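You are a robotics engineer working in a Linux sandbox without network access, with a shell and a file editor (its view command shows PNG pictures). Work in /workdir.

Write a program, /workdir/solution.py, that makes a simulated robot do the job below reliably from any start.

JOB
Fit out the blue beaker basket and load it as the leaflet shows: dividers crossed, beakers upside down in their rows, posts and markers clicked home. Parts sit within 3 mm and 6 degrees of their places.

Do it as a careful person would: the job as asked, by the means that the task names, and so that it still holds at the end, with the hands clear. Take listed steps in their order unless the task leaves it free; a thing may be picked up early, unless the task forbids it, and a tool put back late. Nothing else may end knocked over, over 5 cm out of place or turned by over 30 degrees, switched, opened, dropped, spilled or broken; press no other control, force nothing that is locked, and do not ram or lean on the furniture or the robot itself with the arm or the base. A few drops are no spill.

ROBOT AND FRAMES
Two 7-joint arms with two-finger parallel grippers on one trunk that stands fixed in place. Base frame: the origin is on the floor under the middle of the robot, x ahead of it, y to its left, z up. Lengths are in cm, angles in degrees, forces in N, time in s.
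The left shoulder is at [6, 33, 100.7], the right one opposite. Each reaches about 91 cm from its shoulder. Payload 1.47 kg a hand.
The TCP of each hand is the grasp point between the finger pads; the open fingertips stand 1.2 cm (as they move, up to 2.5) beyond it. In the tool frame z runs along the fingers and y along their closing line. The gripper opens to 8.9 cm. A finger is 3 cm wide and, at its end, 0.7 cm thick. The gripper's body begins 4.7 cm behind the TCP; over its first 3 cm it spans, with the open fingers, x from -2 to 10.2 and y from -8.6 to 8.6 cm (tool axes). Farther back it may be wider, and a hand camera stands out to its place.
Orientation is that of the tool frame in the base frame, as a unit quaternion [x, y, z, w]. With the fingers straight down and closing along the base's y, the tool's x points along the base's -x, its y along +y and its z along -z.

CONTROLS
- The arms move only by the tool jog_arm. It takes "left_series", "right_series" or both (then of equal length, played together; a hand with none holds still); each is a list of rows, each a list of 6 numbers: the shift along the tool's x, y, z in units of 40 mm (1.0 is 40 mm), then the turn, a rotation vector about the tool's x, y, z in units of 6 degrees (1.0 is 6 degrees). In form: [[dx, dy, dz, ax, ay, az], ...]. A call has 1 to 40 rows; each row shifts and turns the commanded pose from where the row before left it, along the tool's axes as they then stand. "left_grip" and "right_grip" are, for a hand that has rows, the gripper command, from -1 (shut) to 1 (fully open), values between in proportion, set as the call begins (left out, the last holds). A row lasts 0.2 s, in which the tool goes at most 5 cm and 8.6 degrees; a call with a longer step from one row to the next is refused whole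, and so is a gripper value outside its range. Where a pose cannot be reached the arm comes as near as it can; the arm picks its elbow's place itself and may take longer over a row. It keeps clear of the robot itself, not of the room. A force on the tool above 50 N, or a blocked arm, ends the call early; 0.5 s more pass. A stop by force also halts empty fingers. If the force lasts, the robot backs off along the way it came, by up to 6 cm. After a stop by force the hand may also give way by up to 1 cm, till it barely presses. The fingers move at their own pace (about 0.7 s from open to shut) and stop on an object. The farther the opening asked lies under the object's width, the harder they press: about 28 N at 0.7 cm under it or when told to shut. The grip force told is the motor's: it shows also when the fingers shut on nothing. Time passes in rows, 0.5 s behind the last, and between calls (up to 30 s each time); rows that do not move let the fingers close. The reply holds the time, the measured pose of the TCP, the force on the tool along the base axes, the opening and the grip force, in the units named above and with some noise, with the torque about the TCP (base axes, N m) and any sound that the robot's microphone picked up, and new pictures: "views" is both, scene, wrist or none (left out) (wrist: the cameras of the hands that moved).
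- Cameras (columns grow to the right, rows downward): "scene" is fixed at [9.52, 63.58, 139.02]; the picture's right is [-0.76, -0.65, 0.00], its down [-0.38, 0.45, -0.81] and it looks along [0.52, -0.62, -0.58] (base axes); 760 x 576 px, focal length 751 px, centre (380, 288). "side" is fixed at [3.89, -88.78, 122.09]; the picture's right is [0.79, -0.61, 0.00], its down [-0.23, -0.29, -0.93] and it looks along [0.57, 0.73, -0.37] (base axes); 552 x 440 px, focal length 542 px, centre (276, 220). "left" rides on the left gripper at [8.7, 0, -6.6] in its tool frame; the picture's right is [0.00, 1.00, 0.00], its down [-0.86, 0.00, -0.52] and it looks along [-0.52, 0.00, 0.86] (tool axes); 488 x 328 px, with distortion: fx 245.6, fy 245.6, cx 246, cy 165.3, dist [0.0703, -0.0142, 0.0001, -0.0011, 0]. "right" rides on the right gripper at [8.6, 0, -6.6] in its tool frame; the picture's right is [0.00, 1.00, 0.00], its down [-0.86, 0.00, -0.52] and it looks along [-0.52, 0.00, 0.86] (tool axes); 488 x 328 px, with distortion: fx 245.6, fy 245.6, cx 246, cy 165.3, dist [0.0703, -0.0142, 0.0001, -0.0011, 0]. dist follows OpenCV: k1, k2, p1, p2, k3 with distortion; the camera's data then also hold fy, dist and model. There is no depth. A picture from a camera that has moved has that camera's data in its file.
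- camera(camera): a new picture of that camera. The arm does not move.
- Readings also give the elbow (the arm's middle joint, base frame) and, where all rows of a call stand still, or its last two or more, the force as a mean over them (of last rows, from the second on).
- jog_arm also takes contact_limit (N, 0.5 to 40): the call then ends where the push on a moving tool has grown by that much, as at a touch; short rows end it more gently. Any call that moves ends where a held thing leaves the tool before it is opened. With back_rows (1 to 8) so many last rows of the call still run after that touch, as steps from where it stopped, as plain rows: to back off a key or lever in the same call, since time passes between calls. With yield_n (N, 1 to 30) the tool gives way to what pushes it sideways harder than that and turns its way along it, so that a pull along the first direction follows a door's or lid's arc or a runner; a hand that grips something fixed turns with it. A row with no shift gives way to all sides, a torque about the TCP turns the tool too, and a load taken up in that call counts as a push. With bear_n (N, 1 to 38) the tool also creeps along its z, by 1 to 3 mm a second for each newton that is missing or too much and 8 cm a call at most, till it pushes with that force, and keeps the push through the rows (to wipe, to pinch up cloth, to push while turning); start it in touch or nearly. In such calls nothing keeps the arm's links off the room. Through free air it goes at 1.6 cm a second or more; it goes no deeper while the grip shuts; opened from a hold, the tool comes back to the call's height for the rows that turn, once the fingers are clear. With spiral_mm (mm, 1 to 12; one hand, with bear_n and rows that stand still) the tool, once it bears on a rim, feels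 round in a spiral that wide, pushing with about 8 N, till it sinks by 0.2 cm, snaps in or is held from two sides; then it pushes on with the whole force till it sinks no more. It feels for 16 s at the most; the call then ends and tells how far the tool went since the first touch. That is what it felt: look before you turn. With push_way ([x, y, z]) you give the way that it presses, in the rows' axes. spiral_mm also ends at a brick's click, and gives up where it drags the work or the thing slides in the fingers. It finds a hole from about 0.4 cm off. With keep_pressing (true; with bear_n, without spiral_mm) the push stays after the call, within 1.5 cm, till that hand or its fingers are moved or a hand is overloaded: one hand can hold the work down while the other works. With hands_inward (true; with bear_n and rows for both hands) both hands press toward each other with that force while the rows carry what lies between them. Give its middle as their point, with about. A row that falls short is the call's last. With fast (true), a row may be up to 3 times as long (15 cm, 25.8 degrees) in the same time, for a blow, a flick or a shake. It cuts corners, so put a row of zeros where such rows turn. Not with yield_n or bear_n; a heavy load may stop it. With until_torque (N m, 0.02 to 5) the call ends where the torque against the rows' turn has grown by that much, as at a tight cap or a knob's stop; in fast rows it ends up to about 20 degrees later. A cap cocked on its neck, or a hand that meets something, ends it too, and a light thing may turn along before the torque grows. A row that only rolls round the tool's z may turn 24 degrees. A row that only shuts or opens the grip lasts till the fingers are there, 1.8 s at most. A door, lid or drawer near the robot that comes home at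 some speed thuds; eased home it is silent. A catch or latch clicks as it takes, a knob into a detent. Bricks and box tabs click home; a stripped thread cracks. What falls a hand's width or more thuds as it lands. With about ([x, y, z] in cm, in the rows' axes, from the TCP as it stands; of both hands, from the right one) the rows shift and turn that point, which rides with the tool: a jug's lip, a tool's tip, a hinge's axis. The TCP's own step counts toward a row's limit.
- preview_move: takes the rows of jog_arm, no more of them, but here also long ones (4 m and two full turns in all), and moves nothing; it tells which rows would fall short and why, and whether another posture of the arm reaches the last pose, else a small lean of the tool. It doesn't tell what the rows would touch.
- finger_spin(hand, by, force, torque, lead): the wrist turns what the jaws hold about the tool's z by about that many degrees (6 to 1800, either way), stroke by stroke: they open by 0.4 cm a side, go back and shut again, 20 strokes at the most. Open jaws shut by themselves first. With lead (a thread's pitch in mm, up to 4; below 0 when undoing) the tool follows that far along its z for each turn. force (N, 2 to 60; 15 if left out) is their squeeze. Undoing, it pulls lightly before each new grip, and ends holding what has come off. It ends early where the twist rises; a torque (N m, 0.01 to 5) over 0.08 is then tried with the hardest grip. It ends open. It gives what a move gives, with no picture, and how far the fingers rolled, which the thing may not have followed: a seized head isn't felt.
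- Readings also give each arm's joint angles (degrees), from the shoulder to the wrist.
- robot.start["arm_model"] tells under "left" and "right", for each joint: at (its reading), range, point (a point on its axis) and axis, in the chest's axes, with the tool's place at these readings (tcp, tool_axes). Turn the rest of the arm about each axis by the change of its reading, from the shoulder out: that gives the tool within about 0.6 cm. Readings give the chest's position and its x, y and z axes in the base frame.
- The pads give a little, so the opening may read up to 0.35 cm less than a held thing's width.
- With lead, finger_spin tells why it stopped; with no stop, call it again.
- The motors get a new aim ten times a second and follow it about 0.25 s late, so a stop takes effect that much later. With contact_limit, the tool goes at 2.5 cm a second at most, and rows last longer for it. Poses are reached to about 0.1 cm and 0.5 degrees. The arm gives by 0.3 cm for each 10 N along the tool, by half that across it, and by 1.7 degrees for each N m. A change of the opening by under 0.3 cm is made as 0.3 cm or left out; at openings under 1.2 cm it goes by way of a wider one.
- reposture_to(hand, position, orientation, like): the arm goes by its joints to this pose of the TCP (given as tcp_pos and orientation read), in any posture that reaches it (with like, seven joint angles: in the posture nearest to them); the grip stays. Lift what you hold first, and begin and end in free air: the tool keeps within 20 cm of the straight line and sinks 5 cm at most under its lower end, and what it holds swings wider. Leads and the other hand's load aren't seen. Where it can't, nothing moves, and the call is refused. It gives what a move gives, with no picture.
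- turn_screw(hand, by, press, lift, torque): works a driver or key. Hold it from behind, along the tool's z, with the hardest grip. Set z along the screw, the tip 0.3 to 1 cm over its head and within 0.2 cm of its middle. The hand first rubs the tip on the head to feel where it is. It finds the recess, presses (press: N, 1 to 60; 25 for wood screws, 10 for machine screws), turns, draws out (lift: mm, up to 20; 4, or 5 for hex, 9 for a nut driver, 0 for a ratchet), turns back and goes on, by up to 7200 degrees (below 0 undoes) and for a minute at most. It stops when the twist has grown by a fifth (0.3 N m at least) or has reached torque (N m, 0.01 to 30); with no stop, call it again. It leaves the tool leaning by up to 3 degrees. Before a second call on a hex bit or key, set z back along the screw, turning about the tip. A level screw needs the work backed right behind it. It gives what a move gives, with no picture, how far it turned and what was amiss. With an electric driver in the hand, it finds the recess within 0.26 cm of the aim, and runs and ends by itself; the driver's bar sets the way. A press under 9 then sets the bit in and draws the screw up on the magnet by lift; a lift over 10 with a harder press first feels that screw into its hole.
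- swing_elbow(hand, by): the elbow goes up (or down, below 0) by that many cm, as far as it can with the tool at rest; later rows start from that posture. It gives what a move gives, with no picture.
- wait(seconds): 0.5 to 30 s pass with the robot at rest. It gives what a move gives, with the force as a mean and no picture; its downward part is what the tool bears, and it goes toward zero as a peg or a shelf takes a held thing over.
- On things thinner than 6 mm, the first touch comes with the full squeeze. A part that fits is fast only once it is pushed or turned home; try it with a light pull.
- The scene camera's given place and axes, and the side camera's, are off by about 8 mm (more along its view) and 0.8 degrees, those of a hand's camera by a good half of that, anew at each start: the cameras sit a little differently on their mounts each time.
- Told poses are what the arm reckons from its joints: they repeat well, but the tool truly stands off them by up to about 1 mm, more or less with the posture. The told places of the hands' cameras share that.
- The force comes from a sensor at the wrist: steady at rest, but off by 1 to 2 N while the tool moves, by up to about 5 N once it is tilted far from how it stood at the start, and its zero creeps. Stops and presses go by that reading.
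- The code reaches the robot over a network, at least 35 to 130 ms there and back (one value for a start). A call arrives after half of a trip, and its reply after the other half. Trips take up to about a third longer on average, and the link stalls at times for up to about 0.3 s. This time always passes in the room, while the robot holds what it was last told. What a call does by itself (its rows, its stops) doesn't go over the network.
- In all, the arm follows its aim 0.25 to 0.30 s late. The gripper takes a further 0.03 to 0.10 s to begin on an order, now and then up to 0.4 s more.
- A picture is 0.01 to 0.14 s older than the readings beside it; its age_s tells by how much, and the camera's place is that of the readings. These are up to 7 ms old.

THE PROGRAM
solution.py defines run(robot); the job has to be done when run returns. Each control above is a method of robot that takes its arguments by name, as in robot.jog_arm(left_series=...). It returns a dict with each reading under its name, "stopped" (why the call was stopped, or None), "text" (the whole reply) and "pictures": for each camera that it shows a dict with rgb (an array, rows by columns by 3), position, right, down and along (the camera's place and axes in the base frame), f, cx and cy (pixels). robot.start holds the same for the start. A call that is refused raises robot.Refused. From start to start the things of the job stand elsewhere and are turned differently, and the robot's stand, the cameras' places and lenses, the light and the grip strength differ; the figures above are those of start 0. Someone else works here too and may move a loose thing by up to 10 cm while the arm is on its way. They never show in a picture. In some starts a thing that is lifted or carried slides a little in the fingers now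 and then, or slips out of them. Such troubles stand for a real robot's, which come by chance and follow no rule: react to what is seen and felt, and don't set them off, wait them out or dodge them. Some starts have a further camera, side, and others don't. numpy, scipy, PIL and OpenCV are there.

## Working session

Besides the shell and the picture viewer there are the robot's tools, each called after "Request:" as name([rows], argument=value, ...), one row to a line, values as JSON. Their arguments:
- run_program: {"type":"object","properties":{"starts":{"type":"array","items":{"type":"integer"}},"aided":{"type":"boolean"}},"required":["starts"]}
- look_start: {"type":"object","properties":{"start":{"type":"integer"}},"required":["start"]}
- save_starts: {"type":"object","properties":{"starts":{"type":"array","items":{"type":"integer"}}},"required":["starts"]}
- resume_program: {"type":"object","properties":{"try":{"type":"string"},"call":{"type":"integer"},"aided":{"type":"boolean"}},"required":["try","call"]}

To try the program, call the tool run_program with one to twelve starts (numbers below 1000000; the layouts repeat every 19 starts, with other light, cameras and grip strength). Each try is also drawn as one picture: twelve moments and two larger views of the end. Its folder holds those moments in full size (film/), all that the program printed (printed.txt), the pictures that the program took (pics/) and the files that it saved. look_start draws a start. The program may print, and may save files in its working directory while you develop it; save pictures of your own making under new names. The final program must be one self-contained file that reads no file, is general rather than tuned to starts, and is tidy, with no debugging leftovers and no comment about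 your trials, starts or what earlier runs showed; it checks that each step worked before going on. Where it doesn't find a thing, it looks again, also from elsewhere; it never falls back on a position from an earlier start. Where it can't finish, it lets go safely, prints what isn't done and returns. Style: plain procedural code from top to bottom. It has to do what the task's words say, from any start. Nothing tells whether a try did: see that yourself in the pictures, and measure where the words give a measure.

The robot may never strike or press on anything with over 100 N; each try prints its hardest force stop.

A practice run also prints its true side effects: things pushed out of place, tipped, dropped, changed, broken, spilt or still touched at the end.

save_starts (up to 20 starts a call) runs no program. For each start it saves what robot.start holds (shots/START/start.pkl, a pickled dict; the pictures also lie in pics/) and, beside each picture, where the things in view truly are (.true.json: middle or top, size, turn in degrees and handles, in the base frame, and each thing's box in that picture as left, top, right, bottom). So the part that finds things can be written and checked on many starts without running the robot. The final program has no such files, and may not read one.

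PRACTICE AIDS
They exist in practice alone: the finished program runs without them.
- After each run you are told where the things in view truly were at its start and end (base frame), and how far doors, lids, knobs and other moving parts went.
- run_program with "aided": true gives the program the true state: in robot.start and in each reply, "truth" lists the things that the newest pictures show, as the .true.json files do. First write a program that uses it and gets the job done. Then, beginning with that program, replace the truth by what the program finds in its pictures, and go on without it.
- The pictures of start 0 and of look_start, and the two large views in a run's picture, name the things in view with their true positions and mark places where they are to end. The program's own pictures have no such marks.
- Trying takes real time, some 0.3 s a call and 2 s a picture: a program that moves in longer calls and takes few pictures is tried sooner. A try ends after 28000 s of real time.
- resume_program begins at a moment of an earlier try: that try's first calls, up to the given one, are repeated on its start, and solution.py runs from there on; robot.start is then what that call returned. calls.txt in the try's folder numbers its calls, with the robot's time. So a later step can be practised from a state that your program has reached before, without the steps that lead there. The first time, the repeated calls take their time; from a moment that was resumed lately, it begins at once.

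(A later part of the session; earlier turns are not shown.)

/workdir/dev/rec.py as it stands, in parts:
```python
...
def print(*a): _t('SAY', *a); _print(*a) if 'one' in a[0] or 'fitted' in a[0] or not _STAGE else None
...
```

Request:
run_program(starts=[134,135,136,137,138,139,140,141,142,143,144,145], aided=false)

```text
start 134: the program ran to its end; ended at 834 s after 528 calls; force stops 0; side effects: none; picture: runs/030_start134/film.png
truly, at the start (base frame, cm): beaker basket middle [56.8, 0.0, 76.2], turned -90.0 degrees; yellow divider middle [52.8, -33.5, 77.3], turned -75.0 degrees; white divider middle [48.9, -34.5, 77.3], turned -75.0 degrees; yellow divider middle [45.1, -35.6, 77.3], turned -75.0 degrees; white divider middle [41.2, -36.6, 77.3], turned -75.0 degrees; red beaker middle [61.6, 28.8, 79.2], turned 88.0 degrees; red beaker middle [52.6, 37.6, 79.2], turned 88.0 degrees; red beaker middle [70.5, 20.1, 79.2], turned 88.0 degrees; white beaker middle [52.1, 20.6, 78.7], turned 88.0 degrees; white beaker middle [71.0, 37.1, 78.7], turned 88.0 degrees; white beaker middle [61.8, 37.3, 78.7], turned 88.0 degrees; steel beaker middle [70.8, 28.6, 78.2], turned 88.0 degrees; steel beaker middle [61.3, 20.3, 78.2], turned 88.0 degrees; steel beaker middle [52.4, 29.1, 78.2], turned 88.0 degrees; stacking post middle [42.7, 39.5, 79.1], turned 90.0 degrees; stacking post middle [42.7, 35.3, 79.1], turned 90.0 degrees
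truly, at the end (base frame, cm): beaker basket middle [56.9, -0.1, 76.2], turned -90.0 degrees; yellow divider middle [57.2, -4.1, 77.2], turned 0.0 degrees; white divider middle [53.2, -0.1, 77.2], turned -90.0 degrees; yellow divider middle [57.2, 3.9, 77.2], turned 0.0 degrees; white divider middle [61.2, -0.1, 77.2], turned -90.0 degrees; red beaker middle [65.2, -0.1, 79.3], turned 58.0 degrees; red beaker middle [65.4, 7.8, 79.3], turned 58.0 degrees; red beaker middle [65.3, -8.1, 79.3], turned 69.0 degrees; white beaker middle [57.1, -8.2, 78.8], turned 70.0 degrees; white beaker middle [57.3, 8.0, 78.8], turned 58.0 degrees; white beaker middle [57.2, -0.1, 78.8], turned 48.0 degrees; steel beaker middle [49.1, 8.0, 78.3], turned 59.0 degrees; steel beaker middle [49.1, -8.1, 78.3], turned 58.0 degrees; steel beaker middle [49.1, -0.1, 78.3], turned 59.0 degrees; stacking post middle [44.1, 13.0, 80.5], turned 51.0 degrees; stacking post middle [44.1, -13.3, 80.5], turned 38.0 degrees
The basket is fitted out and loaded.

start 135: the program ran to its end; ended at 886 s after 602 calls; force stops 0; side effects: none; picture: runs/030_start135/film.png
truly, at the start (base frame, cm): beaker basket middle [56.8, 5.0, 76.2], turned -90.0 degrees; yellow divider middle [56.2, -31.9, 77.3], turned -90.0 degrees; white divider middle [52.2, -31.9, 77.3], turned -90.0 degrees; yellow divider middle [48.2, -31.9, 77.3], turned -90.0 degrees; white divider middle [44.2, -31.9, 77.3], turned -90.0 degrees; red beaker middle [62.6, 34.5, 79.2], turned 90.0 degrees; red beaker middle [53.4, 43.0, 79.2], turned 90.0 degrees; red beaker middle [71.8, 26.0, 79.2], turned 90.0 degrees; white beaker middle [53.4, 26.0, 78.7], turned 90.0 degrees; white beaker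 middle [71.8, 43.0, 78.7], turned 90.0 degrees; white beaker middle [62.6, 43.0, 78.7], turned 90.0 degrees; steel beaker middle [71.8, 34.5, 78.2], turned 90.0 degrees; steel beaker middle [62.6, 26.0, 78.2], turned 90.0 degrees; steel beaker middle [53.4, 34.5, 78.2], turned 90.0 degrees; stacking post middle [44.0, 45.0, 79.1], turned 91.0 degrees; stacking post middle [44.1, 40.8, 79.1], turned 91.0 degrees
truly, at the end (base frame, cm): beaker basket middle [57.2, 4.9, 76.2], turned -90.0 degrees; yellow divider middle [57.6, 1.0, 77.2], turned 0.0 degrees; white divider middle [53.6, 4.9, 77.2], turned -90.0 degrees; yellow divider middle [57.6, 8.9, 77.2], turned 0.0 degrees; white divider middle [61.6, 5.0, 77.2], turned -90.0 degrees; red beaker middle [65.6, 4.9, 79.3], turned 60.0 degrees; red beaker middle [65.6, 13.0, 79.3], turned 60.0 degrees; red beaker middle [65.7, -3.1, 79.3], turned 61.0 degrees; white beaker middle [57.6, -3.2, 78.8], turned 61.0 degrees; white beaker middle [57.5, 13.1, 78.8], turned 60.0 degrees; white beaker middle [57.5, 5.0, 78.8], turned 51.0 degrees; steel beaker middle [49.5, 13.0, 78.3], turned 70.0 degrees; steel beaker middle [49.5, -3.1, 78.3], turned 61.0 degrees; steel beaker middle [49.6, 4.9, 78.3], turned 55.0 degrees; stacking post middle [70.8, -8.1, 80.5], turned 62.0 degrees; stacking post middle [44.3, 18.0, 80.5], turned 61.0 degrees
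The basket is fitted out and loaded.

start 136: the program ran to its end; ended at 931 s after 603 calls; force stops 0; side effects: none; picture: runs/030_start136/film.png
truly, at the start (base frame, cm): beaker basket middle [51.8, 5.0, 76.2], turned -90.0 degrees; yellow divider middle [47.3, -25.1, 77.3], turned -81.0 degrees; white divider middle [43.4, -25.7, 77.3], turned -81.0 degrees; yellow divider middle [39.4, -26.3, 77.3], turned -81.0 degrees; white divider middle [35.5, -26.9, 77.3], turned -81.0 degrees; red beaker middle [57.6, 34.5, 79.2], turned 90.0 degrees; red beaker middle [48.4, 43.0, 79.2], turned 90.0 degrees; red beaker middle [66.8, 26.0, 79.2], turned 90.0 degrees; white beaker middle [48.4, 26.0, 78.7], turned 90.0 degrees; white beaker middle [66.8, 43.0, 78.7], turned 90.0 degrees; white beaker middle [57.6, 43.0, 78.7], turned 90.0 degrees; steel beaker middle [66.8, 34.5, 78.2], turned 90.0 degrees; steel beaker middle [57.6, 26.0, 78.2], turned 90.0 degrees; steel beaker middle [48.4, 34.5, 78.2], turned 90.0 degrees; stacking post middle [39.0, 44.6, 79.1], turned 87.0 degrees; stacking post middle [38.8, 40.4, 79.1], turned 87.0 degrees
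truly, at the end (base frame, cm): beaker basket middle [51.4, 5.2, 76.2], turned -90.0 degrees; yellow divider middle [51.7, 1.3, 77.2], turned 0.0 degrees; white divider middle [55.7, 5.2, 77.2], turned -90.0 degrees; yellow divider middle [51.6, 9.2, 77.2], turned 0.0 degrees; white divider middle [47.7, 5.2, 77.2], turned -90.0 degrees; red beaker middle [59.7, -2.7, 79.3], turned 51.0 degrees; red beaker middle [59.7, 5.2, 79.3], turned 47.0 degrees; red beaker middle [59.6, 13.2, 79.3], turned 80.0 degrees; white beaker middle [51.6, -2.8, 78.8], turned 60.0 degrees; white beaker middle [51.6, 13.3, 78.8], turned 60.0 degrees; white beaker middle [51.6, 5.2, 78.8], turned 50.0 degrees; steel beaker middle [43.6, 5.3, 78.3], turned 50.0 degrees; steel beaker middle [43.5, 13.3, 78.3], turned 87.0 degrees; steel beaker middle [43.6, -2.8, 78.3], turned 31.0 degrees; stacking post middle [64.9, -7.9, 80.5], turned 68.0 degrees; stacking post middle [38.5, 18.4, 80.5], turned 48.0 degrees
steel beaker: lost
steel beaker: the fingers didn't close on it alone
The basket is fitted out and loaded.

start 137: the program ran to its end; ended at 747 s after 509 calls; force stops 0; side effects: none; picture: runs/030_start137/film.png
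truly, at the start (base frame, cm): beaker basket middle [51.8, 5.0, 76.2], turned -90.0 degrees; yellow divider middle [47.1, -26.9, 77.3], turned -89.0 degrees; white divider middle [43.1, -26.9, 77.3], turned -89.0 degrees; yellow divider middle [39.1, -27.0, 77.3], turned -89.0 degrees; white divider middle [35.1, -27.0, 77.3], turned -89.0 degrees; red beaker middle [57.1, 34.2, 79.2], turned 92.0 degrees; red beaker middle [47.5, 42.3, 79.2], turned 92.0 degrees; red beaker middle [66.6, 26.1, 79.2], turned 92.0 degrees; white beaker middle [48.3, 25.3, 78.7], turned 92.0 degrees; white beaker middle [65.9, 43.1, 78.7], turned 92.0 degrees; white beaker middle [56.7, 42.7, 78.7], turned 92.0 degrees; steel beaker middle [66.3, 34.6, 78.2], turned 92.0 degrees; steel beaker middle [57.4, 25.7, 78.2], turned 92.0 degrees; steel beaker middle [47.9, 33.8, 78.2], turned 92.0 degrees; stacking post middle [37.7, 44.5, 79.1], turned 90.0 degrees; stacking post middle [37.7, 40.3, 79.1], turned 90.0 degrees
truly, at the end (base frame, cm): beaker basket middle [51.9, 5.0, 76.2], turned -90.0 degrees; yellow divider middle [52.3, 1.1, 77.2], turned 0.0 degrees; white divider middle [56.2, 5.0, 77.2], turned -89.0 degrees; yellow divider middle [52.3, 9.0, 77.2], turned 1.0 degrees; white divider middle [48.3, 5.0, 77.2], turned -90.0 degrees; red beaker middle [60.4, -2.9, 79.3], turned 50.0 degrees; red beaker middle [60.3, 5.1, 79.3], turned 53.0 degrees; red beaker middle [60.2, 13.2, 79.3], turned 83.0 degrees; white beaker middle [52.4, -3.0, 78.8], turned 63.0 degrees; white beaker middle [52.2, 13.0, 78.8], turned 63.0 degrees; white beaker middle [52.2, 4.9, 78.8], turned 52.0 degrees; steel beaker middle [44.1, 13.1, 78.3], turned 63.0 degrees; steel beaker middle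 [44.3, -3.1, 78.3], turned 53.0 degrees; steel beaker middle [44.2, 5.0, 78.3], turned 50.0 degrees; stacking post middle [65.5, -8.0, 80.5], turned 60.0 degrees; stacking post middle [39.0, 18.1, 80.5], turned 51.0 degrees
The basket is fitted out and loaded.

start 138: the program ran to its end; ended at 973 s after 610 calls; force stops 0; side effects: none; picture: runs/030_start138/film.png
truly, at the start (base frame, cm): beaker basket middle [55.3, -9.6, 76.2], turned -89.0 degrees; yellow divider middle [53.7, -44.1, 77.3], turned -75.0 degrees; white divider middle [49.8, -45.1, 77.3], turned -75.0 degrees; yellow divider middle [46.0, -46.1, 77.3], turned -75.0 degrees; white divider middle [42.1, -47.1, 77.3], turned -75.0 degrees; red beaker middle [62.7, 19.4, 79.2], turned 90.0 degrees; red beaker middle [53.5, 27.8, 79.2], turned 90.0 degrees; red beaker middle [72.0, 10.9, 79.2], turned 90.0 degrees; white beaker middle [53.6, 10.8, 78.7], turned 90.0 degrees; white beaker middle [71.9, 27.9, 78.7], turned 90.0 degrees; white beaker middle [62.7, 27.9, 78.7], turned 90.0 degrees; steel beaker middle [71.9, 19.4, 78.2], turned 90.0 degrees; steel beaker middle [62.8, 10.9, 78.2], turned 90.0 degrees; steel beaker middle [53.5, 19.3, 78.2], turned 90.0 degrees; stacking post middle [43.4, 29.5, 79.1], turned 88.0 degrees; stacking post middle [43.3, 25.3, 79.1], turned 88.0 degrees
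truly, at the end (base frame, cm): beaker basket middle [55.3, -9.7, 76.2], turned -88.0 degrees; yellow divider middle [55.8, -13.6, 77.2], turned -178.0 degrees; white divider middle [59.7, -9.5, 77.2], turned -88.0 degrees; yellow divider middle [55.5, -5.7, 77.2], turned 2.0 degrees; white divider middle [51.7, -9.8, 77.2], turned -88.0 degrees; red beaker middle [64.0, -17.4, 79.3], turned 59.0 degrees; red beaker middle [63.5, -1.3, 79.3], turned 63.0 degrees; red beaker middle [63.7, -9.3, 79.3], turned 75.0 degrees; white beaker middle [55.9, -17.7, 78.8], turned 62.0 degrees; white beaker middle [55.5, -1.6, 78.8], turned 68.0 degrees; white beaker middle [55.7, -9.6, 78.8], turned 53.0 degrees; steel beaker middle [47.3, -1.9, 78.3], turned 63.0 degrees; steel beaker middle [47.8, -17.9, 78.3], turned 62.0 degrees; steel beaker middle [47.6, -10.0, 78.3], turned 66.0 degrees; stacking post middle [42.1, 3.1, 80.5], turned 50.0 degrees; stacking post middle [42.9, -23.2, 80.5], turned 40.0 degrees
yellow divider: lost
The basket is fitted out and loaded.

start 139: the program ran to its end; ended at 1124 s after 707 calls; force stops 0; side effects: none; picture: runs/030_start139/film.png
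truly, at the start (base frame, cm): beaker basket middle [53.0, 0.9, 76.2], turned -90.0 degrees; yellow divider middle [50.2, -36.7, 77.3], turned -86.0 degrees; white divider middle [46.2, -37.0, 77.3], turned -86.0 degrees; yellow divider middle [42.2, -37.3, 77.3], turned -86.0 degrees; white divider middle [38.2, -37.7, 77.3], turned -86.0 degrees; red beaker middle [57.6, 29.5, 79.2], turned 90.0 degrees; red beaker middle [48.4, 38.0, 79.2], turned 90.0 degrees; red beaker middle [66.8, 21.0, 79.2], turned 90.0 degrees; white beaker middle [48.4, 21.0, 78.7], turned 90.0 degrees; white beaker middle [66.8, 38.0, 78.7], turned 90.0 degrees; white beaker middle [57.6, 38.0, 78.7], turned 90.0 degrees; steel beaker middle [66.8, 29.5, 78.2], turned 90.0 degrees; steel beaker middle [57.6, 21.0, 78.2], turned 90.0 degrees; steel beaker middle [48.4, 29.5, 78.2], turned 90.0 degrees; stacking post middle [38.4, 40.6, 79.1], turned 85.0 degrees; stacking post middle [38.0, 36.4, 79.1], turned 85.0 degrees
truly, at the end (base frame, cm): beaker basket middle [54.0, 0.6, 76.2], turned -90.0 degrees; yellow divider middle [54.3, -3.4, 77.2], turned 0.0 degrees; white divider middle [58.3, 0.6, 77.2], turned -91.0 degrees; yellow divider middle [54.4, 4.5, 77.2], turned 0.0 degrees; white divider middle [50.3, 0.6, 77.2], turned -90.0 degrees; red beaker middle [62.3, 0.5, 79.3], turned 60.0 degrees; red beaker middle [62.4, 8.5, 79.3], turned 59.0 degrees; red beaker middle [62.4, -7.5, 79.3], turned 70.0 degrees; white beaker middle [54.3, -7.5, 78.8], turned 70.0 degrees; white beaker middle [54.3, 8.7, 78.8], turned 65.0 degrees; white beaker middle [54.2, 0.6, 78.8], turned 49.0 degrees; steel beaker middle [46.3, 8.7, 78.3], turned 70.0 degrees; steel beaker middle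 [46.2, -7.3, 78.3], turned 57.0 degrees; steel beaker middle [46.2, 0.6, 78.3], turned 64.0 degrees; stacking post middle [41.3, 13.8, 80.5], turned 45.0 degrees; stacking post middle [41.1, -12.5, 80.5], turned 25.0 degrees
yellow divider: not seated
orange marker: the fingers didn't close on it alone
The basket is fitted out and loaded.

start 140: the program ran to its end; ended at 807 s after 534 calls; force stops 0; side effects: none; picture: runs/030_start140/film.png
truly, at the start (base frame, cm): beaker basket middle [61.8, 5.0, 76.2], turned -90.0 degrees; yellow divider middle [59.0, -31.0, 77.3], turned -89.0 degrees; white divider middle [55.0, -31.1, 77.3], turned -89.0 degrees; yellow divider middle [51.0, -31.2, 77.3], turned -89.0 degrees; white divider middle [47.0, -31.3, 77.3], turned -89.0 degrees; red beaker middle [68.4, 34.9, 79.2], turned 91.0 degrees; red beaker middle [59.1, 43.3, 79.2], turned 91.0 degrees; red beaker middle [77.6, 26.5, 79.2], turned 91.0 degrees; white beaker middle [59.2, 26.3, 78.7], turned 91.0 degrees; white beaker middle [77.5, 43.5, 78.7], turned 91.0 degrees; white beaker middle [68.3, 43.4, 78.7], turned 91.0 degrees; steel beaker middle [77.6, 35.0, 78.2], turned 91.0 degrees; steel beaker middle [68.4, 26.4, 78.2], turned 91.0 degrees; steel beaker middle [59.2, 34.8, 78.2], turned 91.0 degrees; stacking post middle [48.8, 43.6, 79.1], turned 89.0 degrees; stacking post middle [48.8, 39.4, 79.1], turned 89.0 degrees
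truly, at the end (base frame, cm): beaker basket middle [61.7, 5.0, 76.2], turned -90.0 degrees; yellow divider middle [62.0, 1.1, 77.2], turned 0.0 degrees; white divider middle [66.0, 5.1, 77.2], turned -90.0 degrees; yellow divider middle [62.0, 9.0, 77.2], turned 0.0 degrees; white divider middle [58.0, 5.1, 77.2], turned -90.0 degrees; red beaker middle [70.1, 5.0, 79.3], turned 61.0 degrees; red beaker middle [69.9, 13.2, 79.3], turned 61.0 degrees; red beaker middle [70.0, -3.0, 79.3], turned 75.0 degrees; white beaker middle [62.1, -2.9, 78.8], turned 61.0 degrees; white beaker middle [62.0, 13.0, 78.8], turned 71.0 degrees; white beaker middle [62.0, 5.0, 78.8], turned 51.0 degrees; steel beaker middle [53.9, 13.1, 78.3], turned 82.0 degrees; steel beaker middle [53.9, -3.0, 78.3], turned 61.0 degrees; steel beaker middle [53.9, 5.0, 78.3], turned 61.0 degrees; stacking post middle [75.2, -8.0, 80.5], turned 117.0 degrees; stacking post middle [48.8, 18.1, 80.5], turned 59.0 degrees
The basket is fitted out and loaded.

start 141: the program ran to its end; ended at 965 s after 643 calls; force stops 0; side effects: none; picture: runs/030_start141/film.png
truly, at the start (base frame, cm): beaker basket middle [51.8, 5.0, 76.2], turned -90.0 degrees; yellow divider middle [49.0, -23.8, 77.3], turned -88.0 degrees; white divider middle [45.0, -23.9, 77.3], turned -88.0 degrees; yellow divider middle [41.0, -24.0, 77.3], turned -88.0 degrees; white divider middle [37.0, -24.1, 77.3], turned -88.0 degrees; red beaker middle [57.8, 34.4, 79.2], turned 90.0 degrees; red beaker middle [48.6, 42.9, 79.2], turned 90.0 degrees; red beaker middle [67.0, 25.9, 79.2], turned 90.0 degrees; white beaker middle [48.6, 25.9, 78.7], turned 90.0 degrees; white beaker middle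 [67.0, 42.9, 78.7], turned 90.0 degrees; white beaker middle [57.8, 42.9, 78.7], turned 90.0 degrees; steel beaker middle [67.0, 34.4, 78.2], turned 90.0 degrees; steel beaker middle [57.8, 25.9, 78.2], turned 90.0 degrees; steel beaker middle [48.6, 34.4, 78.2], turned 90.0 degrees; stacking post middle [37.7, 44.9, 79.1], turned 88.0 degrees; stacking post middle [37.5, 40.7, 79.1], turned 88.0 degrees
truly, at the end (base frame, cm): beaker basket middle [51.8, 5.0, 76.2], turned -90.0 degrees; yellow divider middle [52.1, 1.0, 77.2], turned 0.0 degrees; white divider middle [56.1, 5.0, 77.2], turned -90.0 degrees; yellow divider middle [52.1, 9.0, 77.2], turned 0.0 degrees; white divider middle [48.1, 5.0, 77.2], turned -90.0 degrees; red beaker middle [60.1, -2.9, 79.3], turned 51.0 degrees; red beaker middle [60.2, 5.1, 79.3], turned 50.0 degrees; red beaker middle [60.1, 13.0, 79.3], turned 81.0 degrees; white beaker middle [52.2, -3.0, 78.8], turned 61.0 degrees; white beaker middle [52.1, 5.0, 78.8], turned 55.0 degrees; white beaker middle [52.0, 13.0, 78.8], turned 61.0 degrees; steel beaker middle [43.9, 13.0, 78.3], turned 60.0 degrees; steel beaker middle [44.1, -3.1, 78.3], turned 57.0 degrees; steel beaker middle [44.1, 5.0, 78.3], turned 50.0 degrees; stacking post middle [65.3, -8.1, 80.5], turned 69.0 degrees; stacking post middle [38.9, 18.1, 80.5], turned 47.0 degrees
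white beaker: lost
The basket is fitted out and loaded.

start 142: the program ran to its end; ended at 930 s after 599 calls; force stops 0; side effects: none; picture: runs/030_start142/film.png
truly, at the start (base frame, cm): beaker basket middle [51.8, 10.0, 76.2], turned -90.0 degrees; yellow divider middle [48.0, -23.9, 77.3], turned -105.0 degrees; white divider middle [44.1, -22.9, 77.3], turned -105.0 degrees; yellow divider middle [40.3, -21.9, 77.3], turned -105.0 degrees; white divider middle [36.4, -20.8, 77.3], turned -105.0 degrees; red beaker middle [57.6, 39.5, 79.2], turned 90.0 degrees; red beaker middle [48.4, 48.0, 79.2], turned 90.0 degrees; red beaker middle [66.8, 31.0, 79.2], turned 90.0 degrees; white beaker middle [48.4, 31.0, 78.7], turned 90.0 degrees; white beaker middle [66.8, 48.0, 78.7], turned 90.0 degrees; white beaker middle [57.6, 48.0, 78.7], turned 90.0 degrees; steel beaker middle [66.8, 39.5, 78.2], turned 90.0 degrees; steel beaker middle [57.6, 31.0, 78.2], turned 90.0 degrees; steel beaker middle [48.4, 39.5, 78.2], turned 90.0 degrees; stacking post middle [37.7, 49.5, 79.1], turned 90.0 degrees; stacking post middle [37.7, 45.3, 79.1], turned 90.0 degrees
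truly, at the end (base frame, cm): beaker basket middle [51.8, 9.8, 76.2], turned -90.0 degrees; yellow divider middle [52.2, 5.7, 77.2], turned 0.0 degrees; white divider middle [48.1, 9.7, 77.2], turned -90.0 degrees; yellow divider middle [52.1, 13.8, 77.2], turned 1.0 degrees; white divider middle [56.1, 9.8, 77.2], turned -90.0 degrees; red beaker middle [60.3, 1.9, 79.3], turned 50.0 degrees; red beaker middle [60.1, 9.8, 79.3], turned 50.0 degrees; red beaker middle [60.0, 17.8, 79.3], turned 80.0 degrees; white beaker middle [52.1, 1.8, 78.8], turned 61.0 degrees; white beaker middle [52.0, 17.9, 78.8], turned 61.0 degrees; white beaker middle [52.0, 9.9, 78.8], turned 50.0 degrees; steel beaker middle [43.9, 17.7, 78.3], turned 60.0 degrees; steel beaker middle [44.1, 1.8, 78.3], turned 51.0 degrees; steel beaker middle [44.0, 9.8, 78.3], turned 55.0 degrees; stacking post middle [65.3, -3.3, 80.5], turned 61.0 degrees; stacking post middle [38.8, 22.8, 80.5], turned 51.0 degrees
green marker: laid down
The basket is fitted out and loaded.

start 143: the program ran to its end; ended at 991 s after 620 calls; force stops 0; side effects: none; picture: runs/030_start143/film.png
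truly, at the start (base frame, cm): beaker basket middle [61.8, 10.0, 76.2], turned -90.0 degrees; yellow divider middle [57.3, -19.5, 77.3], turned -82.0 degrees; white divider middle [53.3, -20.0, 77.3], turned -82.0 degrees; yellow divider middle [49.3, -20.6, 77.3], turned -82.0 degrees; white divider middle [45.4, -21.2, 77.3], turned -82.0 degrees; red beaker middle [67.6, 39.5, 79.2], turned 90.0 degrees; red beaker middle [58.4, 48.0, 79.2], turned 90.0 degrees; red beaker middle [76.8, 31.0, 79.2], turned 90.0 degrees; white beaker middle [58.4, 31.0, 78.7], turned 90.0 degrees; white beaker middle [76.8, 48.0, 78.7], turned 90.0 degrees; white beaker middle [67.6, 48.0, 78.7], turned 90.0 degrees; steel beaker middle [76.8, 39.5, 78.2], turned 90.0 degrees; steel beaker middle [67.6, 31.0, 78.2], turned 90.0 degrees; steel beaker middle [58.4, 39.5, 78.2], turned 90.0 degrees; stacking post middle [48.4, 50.1, 79.1], turned 89.0 degrees; stacking post middle [48.3, 45.9, 79.1], turned 89.0 degrees
truly, at the end (base frame, cm): beaker basket middle [61.9, 10.0, 76.2], turned -90.0 degrees; yellow divider middle [62.2, 6.0, 77.2], turned 0.0 degrees; white divider middle [66.2, 10.0, 77.2], turned -90.0 degrees; yellow divider middle [62.2, 14.0, 77.2], turned 0.0 degrees; white divider middle [58.2, 10.0, 77.2], turned -90.0 degrees; red beaker middle [70.3, 10.0, 79.3], turned 60.0 degrees; red beaker middle [70.2, 18.1, 79.3], turned 59.0 degrees; red beaker middle [70.2, 2.0, 79.3], turned 70.0 degrees; white beaker middle [62.1, 1.9, 78.8], turned 60.0 degrees; white beaker middle [62.2, 18.2, 78.8], turned 60.0 degrees; white beaker middle [62.1, 10.1, 78.8], turned 50.0 degrees; steel beaker middle [54.1, 18.1, 78.3], turned 69.0 degrees; steel beaker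 middle [54.2, 2.0, 78.3], turned 56.0 degrees; steel beaker middle [54.2, 10.1, 78.3], turned 59.0 degrees; stacking post middle [75.3, -3.1, 80.5], turned 30.0 degrees; stacking post middle [49.0, 23.2, 80.5], turned 57.0 degrees
orange marker: the fingers met something
orange marker: the fingers met something
The basket is fitted out and loaded.

start 144: the program ran to its end; ended at 902 s after 567 calls; force stops 0; side effects: none; picture: runs/030_start144/film.png
truly, at the start (base frame, cm): beaker basket middle [66.8, 0.0, 76.2], turned -90.0 degrees; yellow divider middle [63.4, -37.9, 77.3], turned -98.0 degrees; white divider middle [59.4, -37.3, 77.3], turned -98.0 degrees; yellow divider middle [55.5, -36.7, 77.3], turned -98.0 degrees; white divider middle [51.5, -36.2, 77.3], turned -98.0 degrees; red beaker middle [73.1, 28.5, 79.2], turned 90.0 degrees; red beaker middle [64.0, 37.1, 79.2], turned 90.0 degrees; red beaker middle [82.3, 20.0, 79.2], turned 90.0 degrees; white beaker middle [63.9, 20.1, 78.7], turned 90.0 degrees; white beaker middle [82.4, 37.0, 78.7], turned 90.0 degrees; white beaker middle [73.2, 37.0, 78.7], turned 90.0 degrees; steel beaker middle [82.3, 28.5, 78.2], turned 90.0 degrees; steel beaker middle [73.1, 20.0, 78.2], turned 90.0 degrees; steel beaker middle [63.9, 28.6, 78.2], turned 90.0 degrees; stacking post middle [52.7, 39.5, 79.1], turned 90.0 degrees; stacking post middle [52.7, 35.3, 79.1], turned 90.0 degrees
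truly, at the end (base frame, cm): beaker basket middle [66.7, 0.0, 76.2], turned -90.0 degrees; yellow divider middle [66.9, -4.0, 77.2], turned 0.0 degrees; white divider middle [71.0, -0.1, 77.2], turned -90.0 degrees; yellow divider middle [67.0, 3.9, 77.2], turned 0.0 degrees; white divider middle [63.0, 0.0, 77.2], turned -90.0 degrees; red beaker middle [75.0, -8.1, 79.3], turned 60.0 degrees; red beaker middle [75.1, -0.1, 79.3], turned 60.0 degrees; red beaker middle [75.0, 8.1, 79.3], turned 79.0 degrees; white beaker middle [66.8, -7.9, 78.8], turned 70.0 degrees; white beaker middle [67.0, 8.0, 78.8], turned 70.0 degrees; white beaker middle [66.9, 0.0, 78.8], turned 60.0 degrees; steel beaker middle [59.0, 8.1, 78.3], turned 70.0 degrees; steel beaker middle [58.9, -8.0, 78.3], turned 60.0 degrees; steel beaker middle [58.9, 0.1, 78.3], turned 60.0 degrees; stacking post middle [53.9, 13.2, 80.5], turned 61.0 degrees; stacking post middle [53.8, -13.1, 80.5], turned 40.0 degrees
The basket is fitted out and loaded.

start 145: the program ran to its end; ended at 847 s after 554 calls; force stops 0; side effects: none; picture: runs/030_start145/film.png
truly, at the start (base frame, cm): beaker basket middle [61.8, -5.0, 76.2], turned -90.0 degrees; yellow divider middle [58.4, -36.8, 77.3], turned -74.0 degrees; white divider middle [54.5, -37.9, 77.3], turned -74.0 degrees; yellow divider middle [50.7, -39.1, 77.3], turned -74.0 degrees; white divider middle [46.8, -40.2, 77.3], turned -74.0 degrees; red beaker middle [67.6, 24.5, 79.2], turned 90.0 degrees; red beaker middle [58.4, 33.0, 79.2], turned 90.0 degrees; red beaker middle [76.8, 16.0, 79.2], turned 90.0 degrees; white beaker middle [58.4, 16.0, 78.7], turned 90.0 degrees; white beaker middle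 [76.8, 33.0, 78.7], turned 90.0 degrees; white beaker middle [67.6, 33.0, 78.7], turned 90.0 degrees; steel beaker middle [76.8, 24.5, 78.2], turned 90.0 degrees; steel beaker middle [67.6, 16.0, 78.2], turned 90.0 degrees; steel beaker middle [58.4, 24.5, 78.2], turned 90.0 degrees; stacking post middle [47.7, 34.4, 79.1], turned 94.0 degrees; stacking post middle [48.0, 30.2, 79.1], turned 94.0 degrees
truly, at the end (base frame, cm): beaker basket middle [61.6, -5.0, 76.2], turned -90.0 degrees; yellow divider middle [61.9, -9.0, 77.2], turned 0.0 degrees; white divider middle [57.9, -5.0, 77.2], turned -90.0 degrees; yellow divider middle [61.9, -1.0, 77.2], turned 1.0 degrees; white divider middle [65.9, -5.0, 77.2], turned -90.0 degrees; red beaker middle [69.9, -12.9, 79.3], turned 60.0 degrees; red beaker middle [69.9, -4.9, 79.3], turned 62.0 degrees; red beaker middle [69.9, 3.2, 79.3], turned 81.0 degrees; white beaker middle [61.9, -13.1, 78.8], turned 61.0 degrees; white beaker middle [61.8, 3.2, 78.8], turned 60.0 degrees; white beaker middle [61.9, -5.0, 78.8], turned 60.0 degrees; steel beaker middle [53.8, 3.0, 78.3], turned 60.0 degrees; steel beaker middle [53.9, -13.0, 78.3], turned 65.0 degrees; steel beaker middle [53.8, -4.9, 78.3], turned 66.0 degrees; stacking post middle [48.6, 8.1, 80.5], turned 64.0 degrees; stacking post middle [48.8, -18.2, 80.5], turned 44.0 degrees
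The basket is fitted out and loaded.
```

```bash
cd /workdir; ls runs/030_start134 runs/030_start134/film; ls runs/030_start134/pics | tail -5; cat dev/ends.py; cat dev/w7.py
```

```text
runs/030_start134:
calls.txt
film
film.png
pics
printed.txt
solution.py

runs/030_start134/film:
00_0s.png
01_27s.png
02_67s.png
03_124s.png
04_156s.png
05_196s.png
06_278s.png
07_345s.png
08_428s.png
09_534s.png
10_733s.png
11_834s.png
564_right.png
571_left.json
571_left.png
574_left.json
574_left.png
import sys,glob,cv2,numpy as np
# last front views (left camera overview) of each run of a batch
ims=[]
for d in sorted(glob.glob('/workdir/runs/%s_*'%sys.argv[1])):
    fs=sorted(glob.glob(d+'/pics/*left*.png'))
    e=cv2.imread(fs[-2])[::-1,::-1]; e=cv2.resize(e,None,fx=1.3,fy=1.3,interpolation=cv2.INTER_CUBIC)
    e=np.clip(255*(e/255.)**.75,0,255).astype(np.uint8)
    cv2.putText(e,d.split('_')[-1],(5,20),0,.7,(0,255,255),2); ims.append(e)
c=3
while len(ims)%c: ims.append(np.zeros_like(ims[0]))
cv2.imwrite('/workdir/v/a.png',np.vstack([np.hstack(ims[k:k+c]) for k in range(0,len(ims),c)]))
exec(open('dev/off2.py').read())
E=[];M=[]
for d in sorted(sum([glob.glob('runs/%s_*'%b) for b in sys.argv[1:]],[])):
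    try: s,l,sn=pickle.load(open(d+'/log.pkl','rb'))
    except Exception: continue
    T=[]
    for e in sn[-4:]:
        for t in e['truth'] or []:
            if not any(t['name']==u['name'] and np.linalg.norm(np.subtract(t['centre'],u['centre']))<1 for u in T): T.append(t)
    B=[t for t in T if t['name']=='beaker basket'][0]
    B0=shift(*B['centre'][:2],74)@turn('z',B['yaw']+90)@shift(.35)
    P=places(); pairs=[(np.array([-.35,0]),np.array(B['centre'][:2]),1.0)]
    for p in P[:4]+P[13:17]:
        g=apply(B0@p['pose'],(0,0,0))[:2]; c=[np.array(t['centre'][:2]) for t in T if t['name']==p['kind'].replace('post','stacking post') and np.linalg.norm(t['centre'][:2]-g)<.6]
        if c: pairs.append((p['pose'][:2,3],c[0],1.0 if p['kind']=='post' else .5))
    f=lambda x:np.concatenate([w*(apply(shift(x[0],x[1])@turn('z',x[2]),np.r_[a,0])[:2]-b) for a,b,w in pairs]+[[(x[2]-B['yaw']-90)*.1]])
    x=least_squares(f,[B0[0,3],B0[1,3],B['yaw']+90]).x; Bf=shift(x[0],x[1],74)@turn('z',x[2])
    row=[]
    for p in P[4:13]:
        c=[apply(inverse(Bf),t['centre'])[:2]-p['pose'][:2,3] for t in T if t['name']==p['kind']]
        c=min(c,key=np.linalg.norm) if c else np.array([9,9]); row.append(c if np.linalg.norm(c)<1 else [np.nan]*2)
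    E.append(row); print(d[5:],' '.join('%4.2f'%np.linalg.norm(c) for c in row),' res %.2f'%np.abs(f(x)).max())
E=np.array(E); print('mean',np.nanmean(E,0).T,sep='\n'); print('sd',np.nanstd(E,0).T,sep='\n'); print(np.nanmean(E,(0,1)), np.sort(np.linalg.norm(E,axis=2).ravel()[~np.isnan(E[...,0]).ravel()])[-12:])
```

```bash
cd /workdir && cat > dev/chk.py <<'E'
import sys, re, numpy as np
from scipy.optimize import least_squares
# each line: start | basket x y yaw | 4 dividers (Y/W x y yaw) | 9 beakers (r,w,s) x y | posts x y
def rot(a): a=np.radians(a); return np.array([[np.cos(a),-np.sin(a)],[np.sin(a),np.cos(a)]])
for line in open(sys.argv[1]):
    if not line.strip(): continue
    s,b,d,k,p=[x.split() for x in line.split('|')]
    b=np.array(b,float); k=np.array(k,float).reshape(9,2); p=np.array(p,float).reshape(-1,2)
    D=[(d[i],np.array(d[i+1:i+3],float),float(d[i+3])) for i in range(0,16,4)]
    x0=np.r_[b[:2]+rot(b[2]+90)@[.35,0],b[2]+90]
    loc=lambda x,q:(q-x[:2])@rot(x[2])
    pairs=[(np.array([-.35,0]),b[:2],1)]+[(np.sign(loc(x0,q))*13.15,q,1) for q in p]
    goal=lambda c,q:np.array([0,4*np.sign(q[1])]) if c=='Y' else np.array([4*np.sign(q[0]),0])
    pairs+=[(goal(c,loc(x0,q)),q,.5) for c,q,_ in D]
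    x=least_squares(lambda x:np.concatenate([w*(loc(x,q)-a) for a,q,w in pairs]+[[(x[2]-x0[2])*.1]]),x0).x
    K=loc(x,k); rows=np.repeat([8.05,0,-8.05],3); cols=np.round(K[:,1]/8.05)
    assert all(sorted(cols[i:i+3])==[-1,0,1] for i in (0,3,6))
    ek=np.linalg.norm(K-np.c_[rows,cols*8.05],axis=1)
    ed=[np.linalg.norm(loc(x,q)-goal(c,loc(x,q))) for c,q,_ in D]
    ea=[abs((a-x[2]-(0 if c=='Y' else 90)+90)%180-90) for c,q,a in D]
    ep=[np.linalg.norm(loc(x,q)-np.sign(loc(x,q))*13.15) for q in p]
    print(s[0],'beakers max %.1f mm, dividers %.1f mm %.1f deg, posts %.1f mm'%(10*ek.max(),10*max(ed),max(ea),10*max(ep)))
E
cat > /tmp/e030.txt <<'E'
134|56.9 -0.1 -90|Y 57.2 -4.1 0 W 53.2 -0.1 -90 Y 57.2 3.9 0 W 61.2 -0.1 -90|65.2 -0.1 65.4 7.8 65.3 -8.1 57.1 -8.2 57.3 8.0 57.2 -0.1 49.1 8.0 49.1 -8.1 49.1 -0.1|44.1 13.0 44.1 -13.3
135|57.2 4.9 -90|Y 57.6 1.0 0 W 53.6 4.9 -90 Y 57.6 8.9 0 W 61.6 5.0 -90|65.6 4.9 65.6 13.0 65.7 -3.1 57.6 -3.2 57.5 13.1 57.5 5.0 49.5 13.0 49.5 -3.1 49.6 4.9|70.8 -8.1 44.3 18.0
136|51.4 5.2 -90|Y 51.7 1.3 0 W 55.7 5.2 -90 Y 51.6 9.2 0 W 47.7 5.2 -90|59.7 -2.7 59.7 5.2 59.6 13.2 51.6 -2.8 51.6 13.3 51.6 5.2 43.6 5.3 43.5 13.3 43.6 -2.8|64.9 -7.9 38.5 18.4
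137|51.9 5.0 -90|Y 52.3 1.1 0 W 56.2 5.0 -89 Y 52.3 9.0 1 W 48.3 5.0 -90|60.4 -2.9 60.3 5.1 60.2 13.2 52.4 -3.0 52.2 13.0 52.2 4.9 44.1 13.1 44.3 -3.1 44.2 5.0|65.5 -8.0 39.0 18.1
138|55.3 -9.7 -88|Y 55.8 -13.6 -178 W 59.7 -9.5 -88 Y 55.5 -5.7 2 W 51.7 -9.8 -88|64.0 -17.4 63.5 -1.3 63.7 -9.3 55.9 -17.7 55.5 -1.6 55.7 -9.6 47.3 -1.9 47.8 -17.9 47.6 -10.0|42.1 3.1 42.9 -23.2
139|54.0 0.6 -90|Y 54.3 -3.4 0 W 58.3 0.6 -91 Y 54.4 4.5 0 W 50.3 0.6 -90|62.3 0.5 62.4 8.5 62.4 -7.5 54.3 -7.5 54.3 8.7 54.2 0.6 46.3 8.7 46.2 -7.3 46.2 0.6|41.3 13.8 41.1 -12.5
140|61.7 5.0 -90|Y 62.0 1.1 0 W 66.0 5.1 -90 Y 62.0 9.0 0 W 58.0 5.1 -90|70.1 5.0 69.9 13.2 70.0 -3.0 62.1 -2.9 62.0 13.0 62.0 5.0 53.9 13.1 53.9 -3.0 53.9 5.0|75.2 -8.0 48.8 18.1
141|51.8 5.0 -90|Y 52.1 1.0 0 W 56.1 5.0 -90 Y 52.1 9.0 0 W 48.1 5.0 -90|60.1 -2.9 60.2 5.1 60.1 13.0 52.2 -3.0 52.1 5.0 52.0 13.0 43.9 13.0 44.1 -3.1 44.1 5.0|65.3 -8.1 38.9 18.1
142|51.8 9.8 -90|Y 52.2 5.7 0 W 48.1 9.7 -90 Y 52.1 13.8 1 W 56.1 9.8 -90|60.3 1.9 60.1 9.8 60.0 17.8 52.1 1.8 52.0 17.9 52.0 9.9 43.9 17.7 44.1 1.8 44.0 9.8|65.3 -3.3 38.8 22.8
143|61.9 10.0 -90|Y 62.2 6.0 0 W 66.2 10.0 -90 Y 62.2 14.0 0 W 58.2 10.0 -90|70.3 10.0 70.2 18.1 70.2 2.0 62.1 1.9 62.2 18.2 62.1 10.1 54.1 18.1 54.2 2.0 54.2 10.1|75.3 -3.1 49.0 23.2
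144|66.7 0.0 -90|Y 66.9 -4.0 0 W 71.0 -0.1 -90 Y 67.0 3.9 0 W 63.0 0.0 -90|75.0 -8.1 75.1 -0.1 75.0 8.1 66.8 -7.9 67.0 8.0 66.9 0.0 59.0 8.1 58.9 -8.0 58.9 0.1|53.9 13.2 53.8 -13.1
145|61.6 -5.0 -90|Y 61.9 -9.0 0 W 57.9 -5.0 -90 Y 61.9 -1.0 1 W 65.9 -5.0 -90|69.9 -12.9 69.9 -4.9 69.9 3.2 61.9 -13.1 61.8 3.2 61.9 -5.0 53.8 3.0 53.9 -13.0 53.8 -4.9|48.6 8.1 48.8 -18.2
E
python dev/chk.py /tmp/e030.txt; python dev/ends.py 030; for d in runs/030_*; do echo $d snaps: $(grep -c -i snap $d/calls.txt) thuds: $(grep -c -i thud $d/calls.txt); done; head -5 runs/030_start136/calls.txt
```

```text
134 beakers max 1.9 mm, dividers 0.5 mm 0.1 deg, posts 0.3 mm
135 beakers max 1.1 mm, dividers 0.8 mm 0.4 deg, posts 0.2 mm
136 beakers max 1.7 mm, dividers 1.0 mm 0.1 deg, posts 0.5 mm
137 beakers max 1.4 mm, dividers 0.8 mm 0.6 deg, posts 0.2 mm
138 beakers max 1.1 mm, dividers 0.6 mm 0.3 deg, posts 0.2 mm
139 beakers max 1.5 mm, dividers 0.8 mm 0.6 deg, posts 0.3 mm
140 beakers max 1.3 mm, dividers 0.8 mm 0.3 deg, posts 0.5 mm
141 beakers max 1.5 mm, dividers 0.3 mm 0.2 deg, posts 0.2 mm
142 beakers max 1.7 mm, dividers 1.0 mm 0.6 deg, posts 0.5 mm
143 beakers max 1.3 mm, dividers 0.3 mm 0.0 deg, posts 0.5 mm
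144 beakers max 2.4 mm, dividers 0.9 mm 0.3 deg, posts 0.2 mm
145 beakers max 1.4 mm, dividers 0.4 mm 0.7 deg, posts 0.6 mm
runs/030_start134 snaps: 0 thuds: 0
runs/030_start135 snaps: 0 thuds: 0
runs/030_start136 snaps: 0 thuds: 0
runs/030_start137 snaps: 0 thuds: 0
runs/030_start138 snaps: 0 thuds: 0
runs/030_start139 snaps: 0 thuds: 0
runs/030_start140 snaps: 0 thuds: 0
runs/030_start141 snaps: 0 thuds: 0
runs/030_start142 snaps: 0 thuds: 0
runs/030_start143 snaps: 0 thuds: 0
runs/030_start144 snaps: 0 thuds: 0
runs/030_start145 snaps: 0 thuds: 0
1 1.7 s preview_move
2 5.5 s jog_arm
3 7.7 s reposture_to
4 7.8 s preview_move
5 11.5 s jog_arm
```

View /workdir/v/a.png

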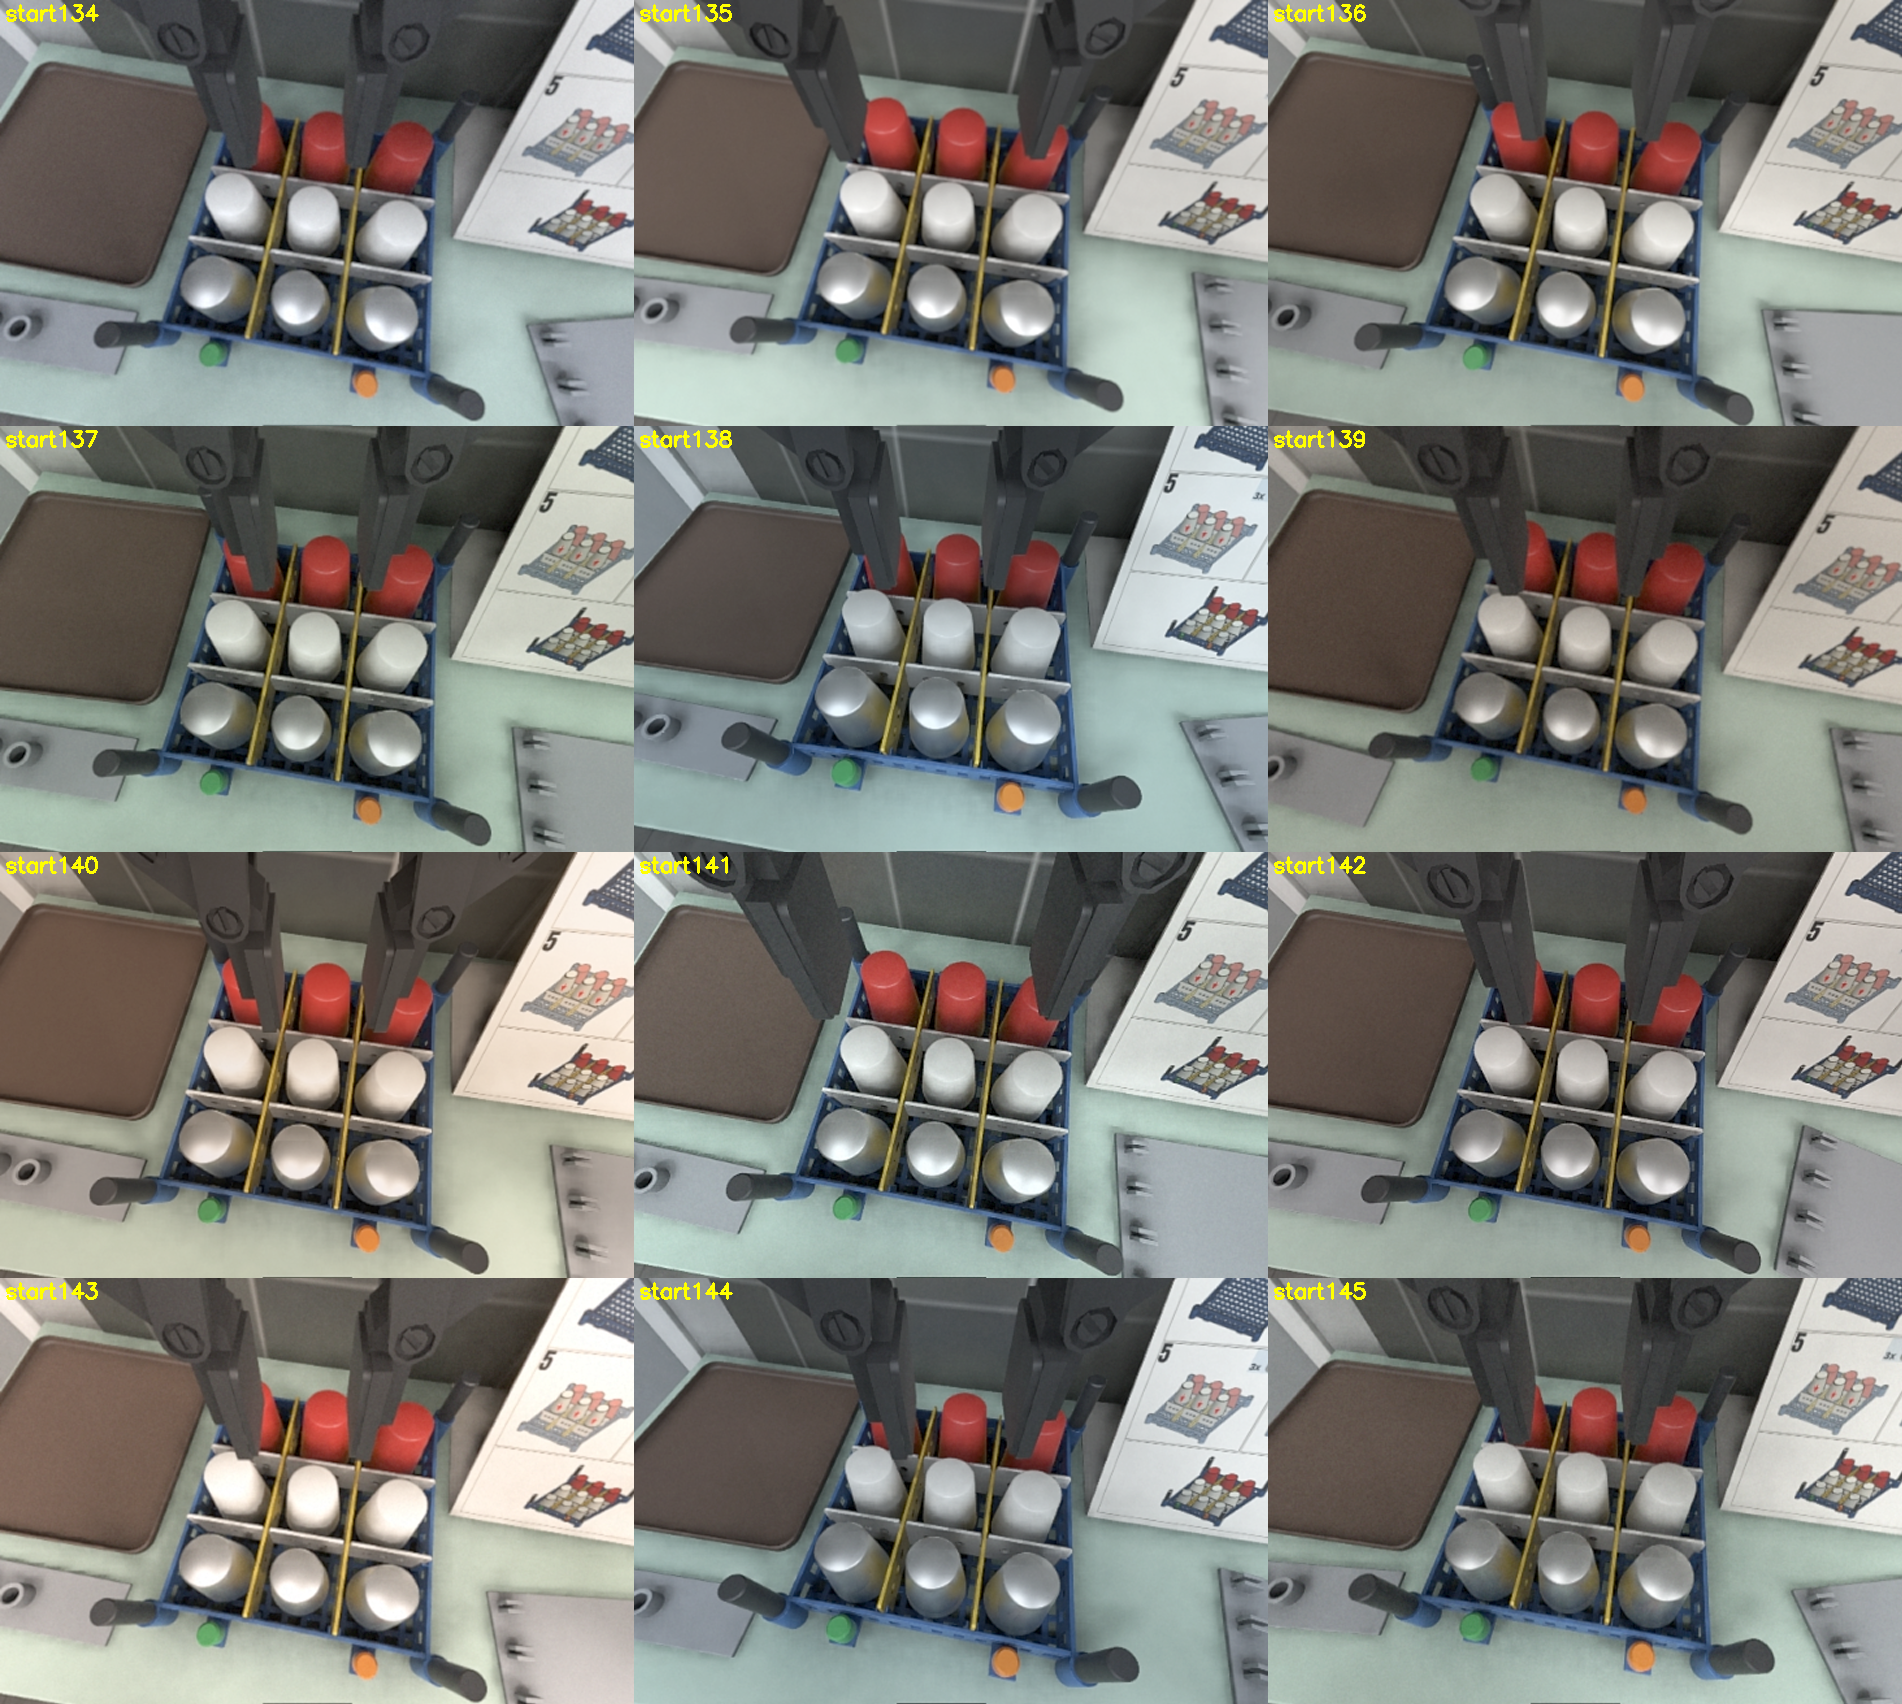

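```bash
cd /workdir && cat > dev/ends2.py <<'E'
import sys,glob,cv2,numpy as np
ims=[]
for d in sorted(glob.glob('/workdir/runs/%s_*'%sys.argv[1])):
    e=cv2.imread(sorted(glob.glob(d+'/film/*.png'))[-1])
    e=cv2.resize(e,(640,int(640*e.shape[0]/e.shape[1])),interpolation=cv2.INTER_AREA)
    cv2.putText(e,d.split('_')[-1],(5,20),0,.7,(0,255,255),2); ims.append(e)
c=3
while len(ims)%c: ims.append(np.zeros_like(ims[0]))
cv2.imwrite('/workdir/v/b.png',np.vstack([np.hstack(ims[k:k+c]) for k in range(0,len(ims),c)]))
E
python dev/ends2.py 030
```

```text
(no output)
```

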